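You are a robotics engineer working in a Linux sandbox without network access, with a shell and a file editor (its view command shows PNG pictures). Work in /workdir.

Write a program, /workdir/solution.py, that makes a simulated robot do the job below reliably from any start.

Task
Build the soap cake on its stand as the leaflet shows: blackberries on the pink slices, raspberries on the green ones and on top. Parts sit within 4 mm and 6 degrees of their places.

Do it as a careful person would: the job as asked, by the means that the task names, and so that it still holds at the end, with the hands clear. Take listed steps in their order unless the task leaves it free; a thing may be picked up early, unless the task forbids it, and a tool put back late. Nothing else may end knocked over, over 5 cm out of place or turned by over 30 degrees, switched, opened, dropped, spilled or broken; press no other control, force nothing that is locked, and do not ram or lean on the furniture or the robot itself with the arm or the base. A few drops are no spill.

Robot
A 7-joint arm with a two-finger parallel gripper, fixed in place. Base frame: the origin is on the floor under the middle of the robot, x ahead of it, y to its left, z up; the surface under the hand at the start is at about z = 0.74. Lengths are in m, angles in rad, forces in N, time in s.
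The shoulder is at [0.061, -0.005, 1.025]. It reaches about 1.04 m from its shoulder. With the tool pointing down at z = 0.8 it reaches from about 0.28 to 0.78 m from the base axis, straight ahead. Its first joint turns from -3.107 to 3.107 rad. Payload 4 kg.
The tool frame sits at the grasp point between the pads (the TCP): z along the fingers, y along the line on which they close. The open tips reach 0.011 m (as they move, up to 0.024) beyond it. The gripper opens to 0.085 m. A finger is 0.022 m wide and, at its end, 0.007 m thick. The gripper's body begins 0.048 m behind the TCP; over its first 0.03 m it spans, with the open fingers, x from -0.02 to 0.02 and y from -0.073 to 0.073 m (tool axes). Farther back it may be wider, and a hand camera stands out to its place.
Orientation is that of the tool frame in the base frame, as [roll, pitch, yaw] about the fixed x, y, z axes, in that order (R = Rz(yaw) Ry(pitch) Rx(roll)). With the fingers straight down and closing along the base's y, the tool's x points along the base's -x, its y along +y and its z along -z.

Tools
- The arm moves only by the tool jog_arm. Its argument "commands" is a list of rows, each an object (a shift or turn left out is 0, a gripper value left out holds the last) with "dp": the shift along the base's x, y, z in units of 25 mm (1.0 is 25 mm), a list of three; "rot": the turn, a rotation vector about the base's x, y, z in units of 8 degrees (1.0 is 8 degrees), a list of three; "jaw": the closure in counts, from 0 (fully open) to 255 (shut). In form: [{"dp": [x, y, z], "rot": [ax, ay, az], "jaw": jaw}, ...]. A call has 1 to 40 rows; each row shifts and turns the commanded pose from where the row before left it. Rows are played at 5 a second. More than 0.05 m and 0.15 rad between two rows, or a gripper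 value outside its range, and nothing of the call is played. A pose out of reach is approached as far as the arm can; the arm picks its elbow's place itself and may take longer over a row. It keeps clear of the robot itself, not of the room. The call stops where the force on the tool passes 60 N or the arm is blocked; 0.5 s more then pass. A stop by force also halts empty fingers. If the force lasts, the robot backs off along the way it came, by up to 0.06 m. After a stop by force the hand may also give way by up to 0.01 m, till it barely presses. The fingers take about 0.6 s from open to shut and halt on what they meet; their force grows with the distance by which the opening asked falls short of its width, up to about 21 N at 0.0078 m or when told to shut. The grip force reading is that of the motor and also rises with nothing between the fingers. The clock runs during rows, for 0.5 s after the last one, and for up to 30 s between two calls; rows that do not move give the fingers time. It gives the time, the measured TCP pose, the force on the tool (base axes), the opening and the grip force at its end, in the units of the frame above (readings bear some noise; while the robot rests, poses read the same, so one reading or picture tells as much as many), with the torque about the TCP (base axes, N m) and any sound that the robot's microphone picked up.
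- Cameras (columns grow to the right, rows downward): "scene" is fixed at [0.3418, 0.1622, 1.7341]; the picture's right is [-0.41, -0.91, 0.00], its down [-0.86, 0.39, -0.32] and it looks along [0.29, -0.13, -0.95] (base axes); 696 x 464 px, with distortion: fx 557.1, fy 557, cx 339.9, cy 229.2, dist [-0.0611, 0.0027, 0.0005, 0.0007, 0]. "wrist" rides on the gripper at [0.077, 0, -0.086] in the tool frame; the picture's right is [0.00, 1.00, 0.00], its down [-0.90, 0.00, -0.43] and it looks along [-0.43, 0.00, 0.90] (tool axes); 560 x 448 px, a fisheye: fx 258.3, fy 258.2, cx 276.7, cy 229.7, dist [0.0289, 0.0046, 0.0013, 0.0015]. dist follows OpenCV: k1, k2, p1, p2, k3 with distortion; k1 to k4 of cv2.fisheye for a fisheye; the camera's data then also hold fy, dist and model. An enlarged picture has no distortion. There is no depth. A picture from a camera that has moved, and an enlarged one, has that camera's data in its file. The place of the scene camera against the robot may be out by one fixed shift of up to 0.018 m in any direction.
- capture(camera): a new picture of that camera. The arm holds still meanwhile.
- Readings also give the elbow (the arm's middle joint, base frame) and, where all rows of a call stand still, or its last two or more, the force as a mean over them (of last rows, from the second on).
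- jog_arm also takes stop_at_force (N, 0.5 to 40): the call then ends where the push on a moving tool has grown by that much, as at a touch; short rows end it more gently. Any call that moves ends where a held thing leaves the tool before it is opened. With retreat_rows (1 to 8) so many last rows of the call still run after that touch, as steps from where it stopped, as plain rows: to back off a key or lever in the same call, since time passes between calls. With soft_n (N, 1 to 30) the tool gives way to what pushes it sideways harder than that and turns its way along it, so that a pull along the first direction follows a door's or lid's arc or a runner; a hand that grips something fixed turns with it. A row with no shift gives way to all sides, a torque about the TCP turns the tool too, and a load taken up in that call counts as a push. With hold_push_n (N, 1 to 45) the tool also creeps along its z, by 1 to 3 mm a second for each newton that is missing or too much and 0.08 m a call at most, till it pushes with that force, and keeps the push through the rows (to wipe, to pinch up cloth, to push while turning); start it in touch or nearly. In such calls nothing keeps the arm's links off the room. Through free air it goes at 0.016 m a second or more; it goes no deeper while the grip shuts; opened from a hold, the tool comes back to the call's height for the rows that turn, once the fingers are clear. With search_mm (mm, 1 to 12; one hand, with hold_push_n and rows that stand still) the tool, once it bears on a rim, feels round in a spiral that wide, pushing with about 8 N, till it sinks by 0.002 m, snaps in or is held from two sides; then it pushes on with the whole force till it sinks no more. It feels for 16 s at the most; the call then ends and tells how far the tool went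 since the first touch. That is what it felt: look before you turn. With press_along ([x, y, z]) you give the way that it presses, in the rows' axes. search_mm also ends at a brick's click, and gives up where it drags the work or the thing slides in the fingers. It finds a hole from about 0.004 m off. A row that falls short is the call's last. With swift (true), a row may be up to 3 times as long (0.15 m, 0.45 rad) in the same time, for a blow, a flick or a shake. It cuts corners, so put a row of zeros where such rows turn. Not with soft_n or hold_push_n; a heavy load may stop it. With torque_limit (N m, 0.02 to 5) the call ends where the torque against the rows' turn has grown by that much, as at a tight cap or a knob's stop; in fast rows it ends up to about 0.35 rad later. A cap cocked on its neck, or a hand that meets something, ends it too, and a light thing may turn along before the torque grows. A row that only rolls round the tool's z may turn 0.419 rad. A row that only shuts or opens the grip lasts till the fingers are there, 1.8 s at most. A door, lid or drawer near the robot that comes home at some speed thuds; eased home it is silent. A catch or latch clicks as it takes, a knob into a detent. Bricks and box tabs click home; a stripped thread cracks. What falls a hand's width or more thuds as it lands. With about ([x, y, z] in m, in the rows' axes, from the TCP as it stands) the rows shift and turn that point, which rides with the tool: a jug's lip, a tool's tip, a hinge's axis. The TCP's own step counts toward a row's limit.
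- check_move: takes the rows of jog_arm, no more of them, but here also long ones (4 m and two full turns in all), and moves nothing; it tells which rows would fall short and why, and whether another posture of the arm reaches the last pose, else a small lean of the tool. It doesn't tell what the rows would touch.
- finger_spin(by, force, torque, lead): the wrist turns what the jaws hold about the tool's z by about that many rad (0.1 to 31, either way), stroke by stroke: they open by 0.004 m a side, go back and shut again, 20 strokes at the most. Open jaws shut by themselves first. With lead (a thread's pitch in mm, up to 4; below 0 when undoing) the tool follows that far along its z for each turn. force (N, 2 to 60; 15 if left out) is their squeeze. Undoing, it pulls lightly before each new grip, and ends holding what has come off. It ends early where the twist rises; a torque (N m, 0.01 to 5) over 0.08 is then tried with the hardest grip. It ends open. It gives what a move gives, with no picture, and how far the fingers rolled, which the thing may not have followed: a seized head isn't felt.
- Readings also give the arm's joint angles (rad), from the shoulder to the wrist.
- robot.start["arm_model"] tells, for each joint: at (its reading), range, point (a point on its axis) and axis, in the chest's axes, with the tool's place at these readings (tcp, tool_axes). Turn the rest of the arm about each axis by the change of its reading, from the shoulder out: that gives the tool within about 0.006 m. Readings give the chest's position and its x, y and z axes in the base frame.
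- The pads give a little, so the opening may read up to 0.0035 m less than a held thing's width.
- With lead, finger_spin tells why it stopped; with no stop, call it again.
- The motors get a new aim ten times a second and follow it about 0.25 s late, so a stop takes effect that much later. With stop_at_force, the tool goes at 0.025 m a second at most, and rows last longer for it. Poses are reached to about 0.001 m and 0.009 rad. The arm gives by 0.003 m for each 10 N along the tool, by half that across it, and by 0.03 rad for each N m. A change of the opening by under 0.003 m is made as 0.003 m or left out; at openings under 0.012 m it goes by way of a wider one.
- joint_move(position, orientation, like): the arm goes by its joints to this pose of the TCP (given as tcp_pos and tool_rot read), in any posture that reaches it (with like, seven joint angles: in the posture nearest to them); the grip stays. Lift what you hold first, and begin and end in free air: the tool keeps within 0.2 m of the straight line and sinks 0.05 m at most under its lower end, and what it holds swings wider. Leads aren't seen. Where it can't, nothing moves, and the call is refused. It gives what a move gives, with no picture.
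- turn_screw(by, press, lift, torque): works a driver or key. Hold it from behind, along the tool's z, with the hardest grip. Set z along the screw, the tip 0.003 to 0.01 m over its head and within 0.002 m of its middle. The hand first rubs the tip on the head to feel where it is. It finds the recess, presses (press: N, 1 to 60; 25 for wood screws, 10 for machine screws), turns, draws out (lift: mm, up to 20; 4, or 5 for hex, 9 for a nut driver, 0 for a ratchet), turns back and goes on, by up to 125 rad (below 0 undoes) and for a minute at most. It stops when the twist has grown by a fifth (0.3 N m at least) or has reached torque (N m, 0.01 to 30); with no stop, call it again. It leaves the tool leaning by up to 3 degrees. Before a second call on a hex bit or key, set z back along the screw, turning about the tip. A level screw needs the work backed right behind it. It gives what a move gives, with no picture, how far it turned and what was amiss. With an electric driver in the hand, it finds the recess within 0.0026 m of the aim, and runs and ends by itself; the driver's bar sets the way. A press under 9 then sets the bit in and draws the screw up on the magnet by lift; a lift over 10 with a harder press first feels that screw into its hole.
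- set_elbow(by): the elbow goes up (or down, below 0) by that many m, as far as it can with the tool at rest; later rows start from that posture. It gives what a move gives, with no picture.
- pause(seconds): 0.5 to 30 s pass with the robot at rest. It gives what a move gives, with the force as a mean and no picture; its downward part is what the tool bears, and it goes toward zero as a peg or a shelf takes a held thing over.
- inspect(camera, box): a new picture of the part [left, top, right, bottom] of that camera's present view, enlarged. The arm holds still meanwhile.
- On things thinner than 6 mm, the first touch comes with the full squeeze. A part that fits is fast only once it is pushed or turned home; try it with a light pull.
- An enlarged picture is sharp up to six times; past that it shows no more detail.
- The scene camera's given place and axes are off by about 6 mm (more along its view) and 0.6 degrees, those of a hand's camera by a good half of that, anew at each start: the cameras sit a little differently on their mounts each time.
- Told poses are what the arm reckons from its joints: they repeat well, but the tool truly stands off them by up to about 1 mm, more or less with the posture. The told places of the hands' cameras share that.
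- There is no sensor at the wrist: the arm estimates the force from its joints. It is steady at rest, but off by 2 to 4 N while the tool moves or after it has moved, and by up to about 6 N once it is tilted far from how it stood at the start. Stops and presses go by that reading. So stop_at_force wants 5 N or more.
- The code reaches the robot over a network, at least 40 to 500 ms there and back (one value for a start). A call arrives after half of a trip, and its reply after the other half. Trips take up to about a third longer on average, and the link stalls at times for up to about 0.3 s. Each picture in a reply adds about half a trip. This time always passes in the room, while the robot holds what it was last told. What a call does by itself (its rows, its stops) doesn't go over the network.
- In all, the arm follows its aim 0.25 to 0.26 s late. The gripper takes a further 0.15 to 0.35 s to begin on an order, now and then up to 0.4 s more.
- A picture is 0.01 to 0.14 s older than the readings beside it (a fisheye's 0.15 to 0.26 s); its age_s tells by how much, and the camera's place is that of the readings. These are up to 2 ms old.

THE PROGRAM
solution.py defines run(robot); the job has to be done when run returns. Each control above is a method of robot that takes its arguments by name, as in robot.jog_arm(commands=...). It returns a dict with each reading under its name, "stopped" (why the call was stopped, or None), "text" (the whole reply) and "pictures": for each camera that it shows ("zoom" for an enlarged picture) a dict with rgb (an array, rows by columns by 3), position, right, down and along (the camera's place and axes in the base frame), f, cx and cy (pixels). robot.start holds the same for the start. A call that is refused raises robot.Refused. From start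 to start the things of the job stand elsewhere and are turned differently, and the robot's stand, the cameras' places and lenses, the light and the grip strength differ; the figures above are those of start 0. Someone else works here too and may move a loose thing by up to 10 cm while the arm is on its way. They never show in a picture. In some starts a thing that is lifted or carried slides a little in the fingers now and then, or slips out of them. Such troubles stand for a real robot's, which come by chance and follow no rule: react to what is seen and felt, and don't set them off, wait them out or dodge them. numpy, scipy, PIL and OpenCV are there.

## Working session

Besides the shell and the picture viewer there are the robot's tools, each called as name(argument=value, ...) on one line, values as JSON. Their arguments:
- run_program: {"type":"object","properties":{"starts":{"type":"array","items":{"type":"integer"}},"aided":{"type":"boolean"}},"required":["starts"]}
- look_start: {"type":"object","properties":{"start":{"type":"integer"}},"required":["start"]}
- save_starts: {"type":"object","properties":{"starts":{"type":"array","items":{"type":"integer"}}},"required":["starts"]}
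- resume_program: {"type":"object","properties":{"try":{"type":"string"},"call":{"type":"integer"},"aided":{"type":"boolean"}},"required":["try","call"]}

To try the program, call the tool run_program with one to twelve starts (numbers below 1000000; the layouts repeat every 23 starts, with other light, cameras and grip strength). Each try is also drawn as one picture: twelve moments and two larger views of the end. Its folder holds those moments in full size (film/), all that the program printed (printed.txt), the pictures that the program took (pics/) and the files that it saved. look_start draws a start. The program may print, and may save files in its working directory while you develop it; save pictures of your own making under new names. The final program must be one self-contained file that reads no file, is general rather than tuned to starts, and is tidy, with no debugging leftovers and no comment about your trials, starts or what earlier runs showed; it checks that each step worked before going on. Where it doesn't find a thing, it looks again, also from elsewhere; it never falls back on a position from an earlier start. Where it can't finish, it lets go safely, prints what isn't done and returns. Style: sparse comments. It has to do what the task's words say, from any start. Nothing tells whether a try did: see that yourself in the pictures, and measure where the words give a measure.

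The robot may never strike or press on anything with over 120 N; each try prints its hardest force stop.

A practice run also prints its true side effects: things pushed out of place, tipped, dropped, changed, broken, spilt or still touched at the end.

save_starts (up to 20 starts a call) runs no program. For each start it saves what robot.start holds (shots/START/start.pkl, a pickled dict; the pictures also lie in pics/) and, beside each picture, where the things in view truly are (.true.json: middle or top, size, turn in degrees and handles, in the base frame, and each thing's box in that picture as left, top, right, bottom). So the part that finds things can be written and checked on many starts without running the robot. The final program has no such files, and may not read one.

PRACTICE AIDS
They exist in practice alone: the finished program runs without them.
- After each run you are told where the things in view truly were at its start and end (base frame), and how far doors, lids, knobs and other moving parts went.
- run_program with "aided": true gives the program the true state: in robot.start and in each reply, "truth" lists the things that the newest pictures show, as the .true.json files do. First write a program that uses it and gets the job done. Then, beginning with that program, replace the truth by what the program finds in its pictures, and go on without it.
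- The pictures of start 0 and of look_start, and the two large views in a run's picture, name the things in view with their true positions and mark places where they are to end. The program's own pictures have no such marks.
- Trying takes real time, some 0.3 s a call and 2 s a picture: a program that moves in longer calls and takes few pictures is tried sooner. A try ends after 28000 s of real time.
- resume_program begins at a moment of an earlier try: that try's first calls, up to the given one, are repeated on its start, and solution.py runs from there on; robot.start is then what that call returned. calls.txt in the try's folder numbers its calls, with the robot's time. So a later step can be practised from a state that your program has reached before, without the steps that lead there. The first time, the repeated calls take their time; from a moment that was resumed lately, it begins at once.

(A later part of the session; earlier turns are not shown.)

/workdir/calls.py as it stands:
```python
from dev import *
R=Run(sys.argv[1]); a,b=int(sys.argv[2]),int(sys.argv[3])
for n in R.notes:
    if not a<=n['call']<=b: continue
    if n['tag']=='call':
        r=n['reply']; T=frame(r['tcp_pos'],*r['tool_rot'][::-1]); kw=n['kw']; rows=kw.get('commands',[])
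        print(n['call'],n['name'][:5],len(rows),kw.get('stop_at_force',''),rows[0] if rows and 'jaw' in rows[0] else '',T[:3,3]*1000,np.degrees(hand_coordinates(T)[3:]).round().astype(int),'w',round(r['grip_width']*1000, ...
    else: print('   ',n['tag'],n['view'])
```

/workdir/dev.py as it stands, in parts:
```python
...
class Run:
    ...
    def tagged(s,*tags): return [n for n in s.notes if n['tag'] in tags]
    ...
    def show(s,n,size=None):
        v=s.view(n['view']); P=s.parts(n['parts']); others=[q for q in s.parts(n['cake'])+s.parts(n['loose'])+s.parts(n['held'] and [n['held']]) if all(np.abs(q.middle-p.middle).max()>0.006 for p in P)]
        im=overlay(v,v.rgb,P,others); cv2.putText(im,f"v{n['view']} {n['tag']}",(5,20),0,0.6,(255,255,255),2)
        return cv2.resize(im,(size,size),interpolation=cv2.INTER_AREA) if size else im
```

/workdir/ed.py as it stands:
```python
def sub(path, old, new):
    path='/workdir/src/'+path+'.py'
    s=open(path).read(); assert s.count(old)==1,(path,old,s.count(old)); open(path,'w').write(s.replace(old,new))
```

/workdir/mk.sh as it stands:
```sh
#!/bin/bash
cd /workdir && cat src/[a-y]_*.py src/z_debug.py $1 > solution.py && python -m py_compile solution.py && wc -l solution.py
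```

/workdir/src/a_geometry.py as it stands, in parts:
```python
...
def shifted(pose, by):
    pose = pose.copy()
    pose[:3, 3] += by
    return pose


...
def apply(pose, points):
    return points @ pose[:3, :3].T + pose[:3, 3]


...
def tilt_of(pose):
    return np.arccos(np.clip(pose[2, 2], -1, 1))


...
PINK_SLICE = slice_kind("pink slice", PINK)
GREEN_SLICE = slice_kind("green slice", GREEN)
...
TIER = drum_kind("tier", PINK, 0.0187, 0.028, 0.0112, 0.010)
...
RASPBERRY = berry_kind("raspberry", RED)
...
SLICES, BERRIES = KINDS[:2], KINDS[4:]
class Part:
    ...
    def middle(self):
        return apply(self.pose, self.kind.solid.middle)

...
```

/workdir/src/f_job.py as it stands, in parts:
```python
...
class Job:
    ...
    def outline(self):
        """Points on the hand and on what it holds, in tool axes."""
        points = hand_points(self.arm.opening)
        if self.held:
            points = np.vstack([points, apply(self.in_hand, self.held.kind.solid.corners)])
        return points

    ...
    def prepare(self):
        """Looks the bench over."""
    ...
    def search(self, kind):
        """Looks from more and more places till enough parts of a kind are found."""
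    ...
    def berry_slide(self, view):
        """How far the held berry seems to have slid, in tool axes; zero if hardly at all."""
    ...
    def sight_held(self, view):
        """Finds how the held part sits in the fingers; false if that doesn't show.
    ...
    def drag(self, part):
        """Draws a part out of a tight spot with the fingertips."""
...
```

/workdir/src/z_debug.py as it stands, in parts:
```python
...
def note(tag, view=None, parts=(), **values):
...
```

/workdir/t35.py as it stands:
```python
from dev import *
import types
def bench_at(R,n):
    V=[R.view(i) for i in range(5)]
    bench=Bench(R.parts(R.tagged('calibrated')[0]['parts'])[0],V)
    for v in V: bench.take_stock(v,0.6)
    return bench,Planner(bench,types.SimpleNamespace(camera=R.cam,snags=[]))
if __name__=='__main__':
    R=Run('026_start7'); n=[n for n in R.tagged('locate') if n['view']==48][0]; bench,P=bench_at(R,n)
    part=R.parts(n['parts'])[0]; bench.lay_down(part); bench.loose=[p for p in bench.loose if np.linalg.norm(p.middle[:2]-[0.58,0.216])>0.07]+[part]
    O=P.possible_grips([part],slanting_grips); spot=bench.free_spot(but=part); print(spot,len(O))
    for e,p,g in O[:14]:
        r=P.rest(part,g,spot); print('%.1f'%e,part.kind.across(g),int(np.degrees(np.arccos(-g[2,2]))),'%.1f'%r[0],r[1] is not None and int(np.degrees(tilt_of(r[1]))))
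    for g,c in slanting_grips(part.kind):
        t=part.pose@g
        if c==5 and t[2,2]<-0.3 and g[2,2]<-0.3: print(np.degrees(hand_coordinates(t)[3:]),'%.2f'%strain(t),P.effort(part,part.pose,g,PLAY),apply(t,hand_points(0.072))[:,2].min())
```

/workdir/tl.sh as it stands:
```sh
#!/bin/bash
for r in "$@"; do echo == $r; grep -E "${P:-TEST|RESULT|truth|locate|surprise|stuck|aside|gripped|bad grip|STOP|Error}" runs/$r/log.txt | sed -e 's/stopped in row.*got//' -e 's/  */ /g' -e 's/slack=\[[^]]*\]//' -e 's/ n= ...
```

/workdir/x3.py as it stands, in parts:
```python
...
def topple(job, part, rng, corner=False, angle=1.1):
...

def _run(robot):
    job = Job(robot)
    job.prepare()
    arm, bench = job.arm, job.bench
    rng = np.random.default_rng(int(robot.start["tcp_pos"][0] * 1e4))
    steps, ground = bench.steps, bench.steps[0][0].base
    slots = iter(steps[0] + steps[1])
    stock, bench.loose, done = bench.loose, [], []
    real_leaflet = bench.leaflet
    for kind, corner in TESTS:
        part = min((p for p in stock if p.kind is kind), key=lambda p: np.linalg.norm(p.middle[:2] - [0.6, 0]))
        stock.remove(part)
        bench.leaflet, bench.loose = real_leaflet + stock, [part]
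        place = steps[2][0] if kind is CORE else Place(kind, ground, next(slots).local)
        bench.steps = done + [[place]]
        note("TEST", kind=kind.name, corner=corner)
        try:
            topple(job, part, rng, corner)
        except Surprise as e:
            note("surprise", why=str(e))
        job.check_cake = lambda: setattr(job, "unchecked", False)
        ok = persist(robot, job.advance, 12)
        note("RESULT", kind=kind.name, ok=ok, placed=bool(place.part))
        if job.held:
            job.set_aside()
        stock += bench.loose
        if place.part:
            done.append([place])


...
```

run_program(starts=[24,33,23], aided=true)

```text
start 24: the program ran to its end; ended at 1210 s after 685 calls; force stops 0; side effects: none; picture: runs/032_start24/film.png
truly, at the start (base frame, m): cake stand middle [0.56, 0.041, 0.766], turned -91.0 degrees; pink cake slice middle [0.534, 0.314, 0.771], turned 90.0 degrees; soap blackberry middle [0.724, 0.34, 0.754], turned -90.0 degrees; green cake slice middle [0.631, 0.314, 0.771], turned 90.0 degrees; big soap raspberry middle [0.724, 0.24, 0.754], turned -90.0 degrees; pink cake slice middle [0.413, -0.263, 0.771], turned -105.0 degrees; soap blackberry middle [0.724, 0.29, 0.754], turned -90.0 degrees; green cake slice middle [0.531, -0.194, 0.771], turned 75.0 degrees; big soap raspberry middle [0.724, 0.19, 0.754], turned -90.0 degrees; pink cake slice middle [0.507, -0.288, 0.771], turned -105.0 degrees; soap blackberry middle [0.628, -0.192, 0.754], turned -105.0 degrees; green cake slice middle [0.438, -0.169, 0.771], turned 75.0 degrees; big soap raspberry middle [0.602, -0.289, 0.754], turned -105.0 degrees; pink cake slice middle [0.631, 0.216, 0.771],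 turned -90.0 degrees; soap blackberry middle [0.615, -0.24, 0.754], turned -105.0 degrees; green cake slice middle [0.534, 0.216, 0.771], turned -90.0 degrees
truly, at the end (base frame, m): cake stand middle [0.56, 0.041, 0.766], turned -91.0 degrees; pink cake slice middle [0.561, 0.099, 0.813], turned 89.0 degrees; soap blackberry middle [0.502, 0.041, 0.844], turned -154.0 degrees; green cake slice middle [0.52, 0.083, 0.813], turned 134.0 degrees; big soap raspberry middle [0.517, 0.001, 0.844], turned -50.0 degrees; pink cake slice middle [0.616, 0.039, 0.813], turned -1.0 degrees; soap blackberry middle [0.557, -0.016, 0.844], turned -177.0 degrees; green cake slice middle [0.601, 0.08, 0.813], turned 43.0 degrees; big soap raspberry middle [0.519, 0.083, 0.844], turned 151.0 degrees; pink cake slice middle [0.503, 0.041, 0.813], turned 179.0 degrees; soap blackberry middle [0.561, 0.099, 0.844], turned 39.0 degrees; green cake slice middle [0.519, 0.002, 0.813], turned -136.0 degrees; big soap raspberry middle [0.602, 0.081, 0.844], turned -23.0 degrees; pink cake slice middle [0.559, -0.015, 0.813], turned -91.0 degrees; soap blackberry middle [0.617, 0.039, 0.844], turned -44.0 degrees; green cake slice middle [0.599, 0.0, 0.813], turned -46.0 degrees
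Looking again: the pink slice slipped out of the fingers.
Looking again: the free spot is taken.
Looking again: the pink slice slipped out of the fingers.
Looking again: the green slice slipped out of the fingers.
The cake is built.

start 33: the program ran to its end; ended at 1095 s after 602 calls; force stops 0; side effects: none; picture: runs/032_start33/film.png
truly, at the start (base frame, m): cake stand middle [0.555, 0.025, 0.766], turned 88.0 degrees; pink cake slice middle [0.524, 0.307, 0.771], turned 90.0 degrees; soap blackberry middle [0.714, 0.334, 0.754], turned -90.0 degrees; green cake slice middle [0.621, 0.307, 0.771], turned 90.0 degrees; big soap raspberry middle [0.714, 0.234, 0.754], turned -90.0 degrees; pink cake slice middle [0.501, -0.298, 0.771], turned -89.0 degrees; soap blackberry middle [0.714, 0.284, 0.754], turned -90.0 degrees; green cake slice middle [0.596, -0.199, 0.771], turned 91.0 degrees; big soap raspberry middle [0.714, 0.184, 0.754], turned -90.0 degrees; pink cake slice middle [0.598, -0.296, 0.771], turned -89.0 degrees; soap blackberry middle [0.689, -0.171, 0.754], turned -89.0 degrees; green cake slice middle [0.499, -0.201, 0.771], turned 91.0 degrees; big soap raspberry middle [0.69, -0.271, 0.754], turned -89.0 degrees; pink cake slice middle [0.621, 0.209, 0.771], turned -90.0 degrees; soap blackberry middle [0.69, -0.221, 0.754], turned -89.0 degrees; green cake slice middle [0.524, 0.209, 0.771], turned -90.0 degrees
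truly, at the end (base frame, m): cake stand middle [0.555, 0.025, 0.766], turned 88.0 degrees; pink cake slice middle [0.557, 0.083, 0.813], turned 88.0 degrees; soap blackberry middle [0.497, 0.028, 0.844], turned -158.0 degrees; green cake slice middle [0.516, 0.068, 0.813], turned 132.0 degrees; big soap raspberry middle [0.515, 0.069, 0.844], turned -134.0 degrees; pink cake slice middle [0.498, 0.029, 0.813], turned 178.0 degrees; soap blackberry middle [0.553, -0.033, 0.844], turned -44.0 degrees; green cake slice middle [0.597, 0.064, 0.813], turned 43.0 degrees; big soap raspberry middle [0.598, 0.065, 0.844], turned -143.0 degrees; pink cake slice middle [0.613, 0.023, 0.813], turned -3.0 degrees; soap blackberry middle [0.613, 0.022, 0.844], turned -35.0 degrees; green cake slice middle [0.512, -0.014, 0.813], turned -138.0 degrees; big soap raspberry middle [0.595, -0.017, 0.844], turned 158.0 degrees; pink cake slice middle [0.553, -0.032, 0.813], turned -92.0 degrees; soap blackberry middle [0.558, 0.083, 0.844], turned -147.0 degrees; green cake slice middle [0.594, -0.017, 0.813], turned -47.0 degrees
Looking again: the green slice slipped out of the fingers.
Looking again: the core slipped out of the fingers.
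Looking again: the core slipped out of the fingers.
Looking again: the blackberry is not where it was.
Looking again: the raspberry slipped out of the fingers.
The cake is built.

start 23: the program ran to its end; ended at 1020 s after 597 calls; force stops 0; side effects: none; picture: runs/032_start23/film.png
truly, at the start (base frame, m): cake stand middle [0.55, 0.033, 0.766], turned -98.0 degrees; pink cake slice middle [0.532, 0.317, 0.771], turned 90.0 degrees; soap blackberry middle [0.722, 0.343, 0.754], turned -90.0 degrees; green cake slice middle [0.629, 0.317, 0.771], turned 90.0 degrees; big soap raspberry middle [0.722, 0.243, 0.754], turned -90.0 degrees; pink cake slice middle [0.532, -0.29, 0.771], turned -84.0 degrees; soap blackberry middle [0.722, 0.293, 0.754], turned -90.0 degrees; green cake slice middle [0.618, -0.183, 0.771], turned 96.0 degrees; big soap raspberry middle [0.722, 0.193, 0.754], turned -90.0 degrees; pink cake slice middle [0.629, -0.28, 0.771], turned -84.0 degrees; soap blackberry middle [0.708, -0.147, 0.754], turned -84.0 degrees; green cake slice middle [0.522, -0.193, 0.771], turned 96.0 degrees; big soap raspberry middle [0.719, -0.246, 0.754], turned -84.0 degrees; pink cake slice middle [0.629, 0.219, 0.771], turned -90.0 degrees; soap blackberry middle [0.713, -0.197, 0.754], turned -84.0 degrees; green cake slice middle [0.532, 0.219, 0.771], turned -90.0 degrees
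truly, at the end (base frame, m): cake stand middle [0.55, 0.033, 0.766], turned -98.0 degrees; pink cake slice middle [0.558, 0.089, 0.813], turned 82.0 degrees; soap blackberry middle [0.494, 0.042, 0.844], turned -159.0 degrees; green cake slice middle [0.505, 0.0, 0.813], turned -143.0 degrees; big soap raspberry middle [0.504, 0.0, 0.844], turned -70.0 degrees; pink cake slice middle [0.605, 0.025, 0.813], turned -8.0 degrees; soap blackberry middle [0.543, -0.023, 0.844], turned 175.0 degrees; green cake slice middle [0.595, 0.067, 0.813], turned 37.0 degrees; big soap raspberry middle [0.597, 0.068, 0.844], turned -144.0 degrees; pink cake slice middle [0.494, 0.042, 0.813], turned 172.0 degrees; soap blackberry middle [0.607, 0.025, 0.844], turned -172.0 degrees; green cake slice middle [0.516, 0.078, 0.813], turned 127.0 degrees; big soap raspberry middle [0.584, -0.012, 0.844], turned -96.0 degrees; pink cake slice middle [0.542, -0.022, 0.813], turned -98.0 degrees; soap blackberry middle [0.558, 0.09, 0.844], turned -123.0 degrees; green cake slice middle [0.584, -0.012, 0.813], turned -53.0 degrees
Looking again: the green slice slipped out of the fingers.
Looking again: the blackberry slipped out of the fingers.
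Looking again: the raspberry slipped out of the fingers.
The cake is built.
```

```bash
cd /workdir && tl(){ P="TEST|locate|surprise|stuck|aside|bad grip|Error|drag|gripped.*0.01[0-8]" ./tl.sh "$@"; }; tl 032_start24 032_start33 032_start23 | cut -c1-520; python score.py 032_start24 032_start33 032_start23;  awk '{c=substr($1,2)+0} c>=150 && c<=260' runs/032_start24/log.txt | grep -B4 "is taken" | sed -e 's/stopped in row.*got//' -e 's/  */ /g' | cut -c1-150
```

```text
== 032_start24
c68 TEST kind=pink slice at=[25.5 -94.6 157.1]|c70 !the slipped out of the fingers|c96 locate v27 [631, -58, 765.8] match=0.81 tilt=90.00|c137 !the free spot is taken
TEST kind=pink slice at=[-15.7 -73.4 146.9]|c145 !the slipped out of the fingers|c172 locate v43 [629, -121, 759.2] match=0.89 tilt=90.30|c188 aside [597, -93, 759.2] tilt=90.21|c202 locate v51 [597, -93, 759.2] match=0.92 tilt=90.07|c219 aside [400, 173, 760.5] tilt=90.21|c233 locate v59 [400, 173, 759.2] match=0.92 tilt=90.13|c253 aside [439, 326, 767.1] tilt=0.07842
TEST kind=green slice at=[-76.8 -115.2 115.3]|c354 !the slipped out of the fingers|
== 032_start33
c171 TEST kind=green slice at=[-48.3 -138.1 115.2]|c173 !the slipped out of the fingers
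TEST kind=core at=[22.0 7.2 189.3]|c227 !the core slipped out of the fingers|c253 locate v70 core [543, 19, 853.5] match=0.88 tilt=52.94
TEST kind=core at=[-13.6 -6.3 190.9]|c271 !the core slipped out of the fingers|c296 locate v80 core [565, 28, 852.0] match=0.90 tilt=47.43|c362 !the blackberry is not where it was|c496 !the raspberry slipped out of the fingers|
== 032_start23
c171 TEST kind=green slice at=[13.0 115.5 154.0]|c173 !the slipped out of the fingers|c200 locate v55 [563, 147, 777.3] match=0.96 tilt=6.92
TEST kind=blackberry at=[7.4 55.9 141.2]|c306 !the blackberry slipped out of the fingers|c331 locate v94 blackberry [558, 89, 845.3] match=0.92 tilt=0
TEST kind=raspberry at=[84.8 46.6 145.4]|c413 !the raspberry slipped out of the fingers|c491 aside raspberry [542, -187, 752.7] tilt=104.00|c523 aside raspberry [422, 318, 754.8] tilt=28.43|
032_start24 slice n=8 2.0mm 1deg berry n=7 2.1mm 0deg | own n 19 max 0.67 top [0.15, 0.67, 0.36] | The cake is built.
032_start33 slice n=8 2.3mm 1deg berry n=7 2.4mm 0deg | own n 19 max 0.54 top [0.14, 0.54, 0.22] | The cake is built.
032_start23 slice n=8 1.3mm 0deg berry n=7 1.5mm 0deg | own n 19 max 0.5 top [0.21, 0.36, 0.5] | The cake is built.
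```

```bash
cd /workdir && awk '{c=substr($1,2)+0} c>=120 && c<=137' runs/032_start24/log.txt | sed -e 's/stopped in row.*got//' -e 's/  */ /g' | cut -c1-150 | tail -5; python calls.py 032_start24 133 137 | cut -c1-170; cat > x6.py <<'E'

exec(open("/workdir/x3.py").read().split("def _run")[0])
def _run(robot):
    job = Job(robot)
    job.prepare()
    bench = job.bench
    rng = np.random.default_rng(0)
    for kind, corner in ((PINK_SLICE, None), (GREEN_SLICE, True), (PINK_SLICE, False), (TIER, False), (RASPBERRY, None)):
        part = min((p for p in bench.loose if p.kind is kind and tilt_of(p.pose) < 0.1), key=lambda p: np.linalg.norm(p.middle[:2] - [0.6, 0]))
        try:
            if corner is not None:
                topple(job, part, rng, corner)
                job.search(kind)
                part = bench.loose[-1]
            job.drag(part)
            job.search(kind)
            note("RESULT", None, bench.loose[-1:], moved=(bench.loose[-1].middle - part.middle) * 1000, tilt=np.degrees([tilt_of(part.pose), tilt_of(bench.loose[-1].pose)]))
        except (Surprise, Stuck) as e:
            note("surprise", why=str(e))
E
python - <<'E'
s=open('/workdir/x6.py').read().replace('exec(open("/workdir/x3.py").read().split("def _run")[0])',open('/workdir/x3.py').read().split("def _run")[0]); open('/workdir/x6.py','w').write(s)
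E
./mk.sh x6.py
```

```text
c129 sight v37 pink slice [632.4, -59.4, 766.0] share=0.95 edges=0.99
c130 gripped opening=0.0604 slack=[-0.2 -0.2 0.5] lean=1.05
c135 held v38 pink slice [437.8, 328.5, 832.3] edges=0.43 share=0.50 free=5.30 shift=[-2.1 0.7 5.2] pitch=1.76
c136 STOP jog_arm [0.4395, 0.3267, 0.7821] [2.5, 0.9, -0.2] []
c137 surprise why=the free spot is taken
133 set_e 0   [462.5 282.8 845.3] [117   0   0] w 57.2 el [ 298  105 1355] [1.1, 0.5, -1.9] 
134 jog_a 15   [439.4 326.3 837.1] [140  60   0] w 57.2 el [ 458  -42 1152] [2.5, -0.1, -0.3] 
    held 38
136 jog_a 14 7  [439.5 326.7 782.1] [140  59   0] w 57.2 el [ 468  -36 1119] [2.5, 0.9, -0.2] stopped in row 14: the force on the tool
137 jog_a 4   [439.9 326.7 822.1] [140  59   0] w 57.2 el [ 461  -41 1145] [1.5, 1.5, -1.4] 
    surprise None
2081 solution.py
```

run_program(starts=[2], aided=true)

```text
start 2: the program ran to its end; ended at 334 s after 145 calls; force stops 0; side effects: cake crown is still touched; picture: runs/033_start2/film.png
truly, at the start (base frame, m): cake stand middle [0.598, 0.02, 0.766], turned -90.0 degrees; pink cake slice middle [0.504, 0.323, 0.771], turned 90.0 degrees; soap blackberry middle [0.694, 0.349, 0.754], turned -90.0 degrees; green cake slice middle [0.601, 0.323, 0.771], turned 90.0 degrees; big soap raspberry middle [0.694, 0.249, 0.754], turned -90.0 degrees; pink cake slice middle [0.475, -0.286, 0.771], turned -89.0 degrees; soap blackberry middle [0.694, 0.299, 0.754], turned -90.0 degrees; green cake slice middle [0.57, -0.187, 0.771], turned 91.0 degrees; big soap raspberry middle [0.694, 0.199, 0.754], turned -90.0 degrees; pink cake slice middle [0.572, -0.284, 0.771], turned -89.0 degrees; soap blackberry middle [0.662, -0.159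, 0.754], turned -89.0 degrees; green cake slice middle [0.473, -0.189, 0.771], turned 91.0 degrees; big soap raspberry middle [0.664, -0.259, 0.754], turned -89.0 degrees; pink cake slice middle [0.601, 0.225, 0.771], turned -90.0 degrees; soap blackberry middle [0.663, -0.209, 0.754], turned -89.0 degrees; green cake slice middle [0.504, 0.225, 0.771], turned -90.0 degrees
truly, at the end (base frame, m): cake stand middle [0.598, 0.02, 0.766], turned -90.0 degrees; pink cake slice middle [0.504, 0.323, 0.771], turned 90.0 degrees; soap blackberry middle [0.694, 0.349, 0.754], turned -90.0 degrees; green cake slice middle [0.601, 0.323, 0.771], turned 90.0 degrees; big soap raspberry middle [0.694, 0.249, 0.754], turned -90.0 degrees; pink cake slice middle [0.475, -0.286, 0.771], turned -89.0 degrees; soap blackberry middle [0.694, 0.299, 0.754], turned -90.0 degrees; green cake slice middle [0.375, 0.354, 0.766], turned -130.0 degrees; big soap raspberry middle [0.694, 0.199, 0.754], turned -90.0 degrees; pink cake slice middle [0.572, -0.284, 0.771], turned -89.0 degrees; soap blackberry middle [0.662, -0.159, 0.754], turned -89.0 degrees; green cake slice middle [0.473, -0.189, 0.771], turned 91.0 degrees; big soap raspberry middle [0.664, -0.259, 0.754], turned -89.0 degrees; pink cake slice middle [0.487, -0.026, 0.76], turned 5.0 degrees; soap blackberry middle [0.663, -0.209, 0.754], turned -89.0 degrees; big soap raspberry middle [0.665, -0.309, 0.754], turned -89.0 degrees
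CRASH
```

```bash
cd /workdir && grep -E "RESULT|drag|STOP|surprise|Error|Refused|locate" runs/033_start2/log.txt | sed -e 's/stopped in row.*got//' -e 's/  */ /g' | cut -c1-170; tail -6 runs/033_start2/log.txt | cut -c1-200 | head -5; cat > t47.py <<'E'
from t37 import *
R=Run('032_start24'); n=[n for n in R.tagged('held') if n['view']==38][0]; m=[n for n in R.tagged('sight') if n['view']==37][0]
cv2.imwrite('v.png',np.hstack([R.show(m,400),R.show(n,400)])[...,::-1])
E
python t47.py
```

```text
c23 drag pink slice [601.9, 226.4, 771.0] shift=[-38.3 32.1 0.0]
c27 STOP jog_arm [0.6025, 0.2251, 0.8185] [0.3, -0.9, 1.7] []
c32 RESULT pink slice [566.0, 258.3, 771.0] moved=[-35.9 31.9 0.0] tilt=[0.0 0.0]
c61 locate v16 green slice [366.2, 309.2, 766.0] match=0.89 tilt=89.87 n=3
c61 drag green slice [366.2, 309.2, 766.0] shift=[8.7 49.2 0.0]
c66 STOP jog_arm [0.3692, 0.3061, 0.8164] [1.2, 0.9, 0.3] []
c82 locate v20 green slice [374.7, 354.2, 766.2] match=0.89 tilt=89.96 n=3
c82 RESULT green slice [374.7, 354.2, 766.0] moved=[8.5 45.0 -0.0] tilt=[89.9 90.0]
c113 locate v28 pink slice [411.3, -22.3, 759.8] match=0.90 tilt=89.91 n=3
c113 drag pink slice [411.3, -22.3, 760.1] shift=[47.0 -17.1 0.0]
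c117 STOP jog_arm [0.4165, -0.0317, 0.8214] [0.2, 0.0, 0.5] []
c135 locate v32 pink slice [486.9, -26.0, 759.7] match=0.80 tilt=90.28 n=3
c135 RESULT pink slice [486.9, -26.0, 760.1] moved=[75.6 -3.7 0.1] tilt=[89.9 90.3]
ValueError: matmul: Input operand 0 does not have enough dimensions (has 0, gufunc core with signature (n?,k),(k,m?)->(n?,m?) requires 1)
    ~~~~~~^^^^^^^^^^^^^^^^^^^^^^^^
  File "solution.py", line 2056, in topple
    job.travel(best[1] @ grip)
               ~~~~~~~~^~~~~~
ValueError: matmul: Input operand 0 does not have enough dimensions (has 0, gufunc core with signature (n?,k),(k,m?)->(n?,m?) requires 1)
```

View /workdir/v.png

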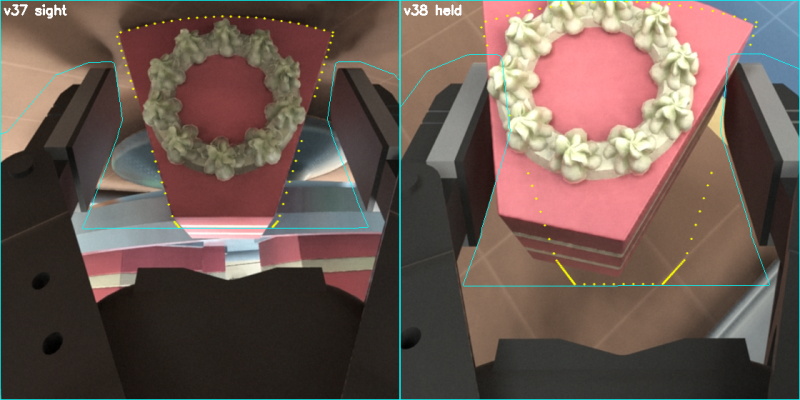

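```bash
cd /workdir && python - <<'E'
from ed import sub
sub('f_job','''        if part.kind in BERRIES:
            self.in_hand = shifted(self.in_hand, self.berry_slide(view))
        else:
            self.sight_held(view)
''','''        if part.kind in BERRIES:
            self.in_hand = shifted(self.in_hand, self.berry_slide(view))
        known = part.kind in BERRIES or self.sight_held(view)
''')
sub('f_job','''        if apply(arm.pose, self.outline())[:, 2].min() > level + 0.012:''','''        if known and apply(arm.pose, self.outline())[:, 2].min() > level + 0.012:''')
E
./mk.sh; cp -r src src_034
```

```text
2028 solution.py
```

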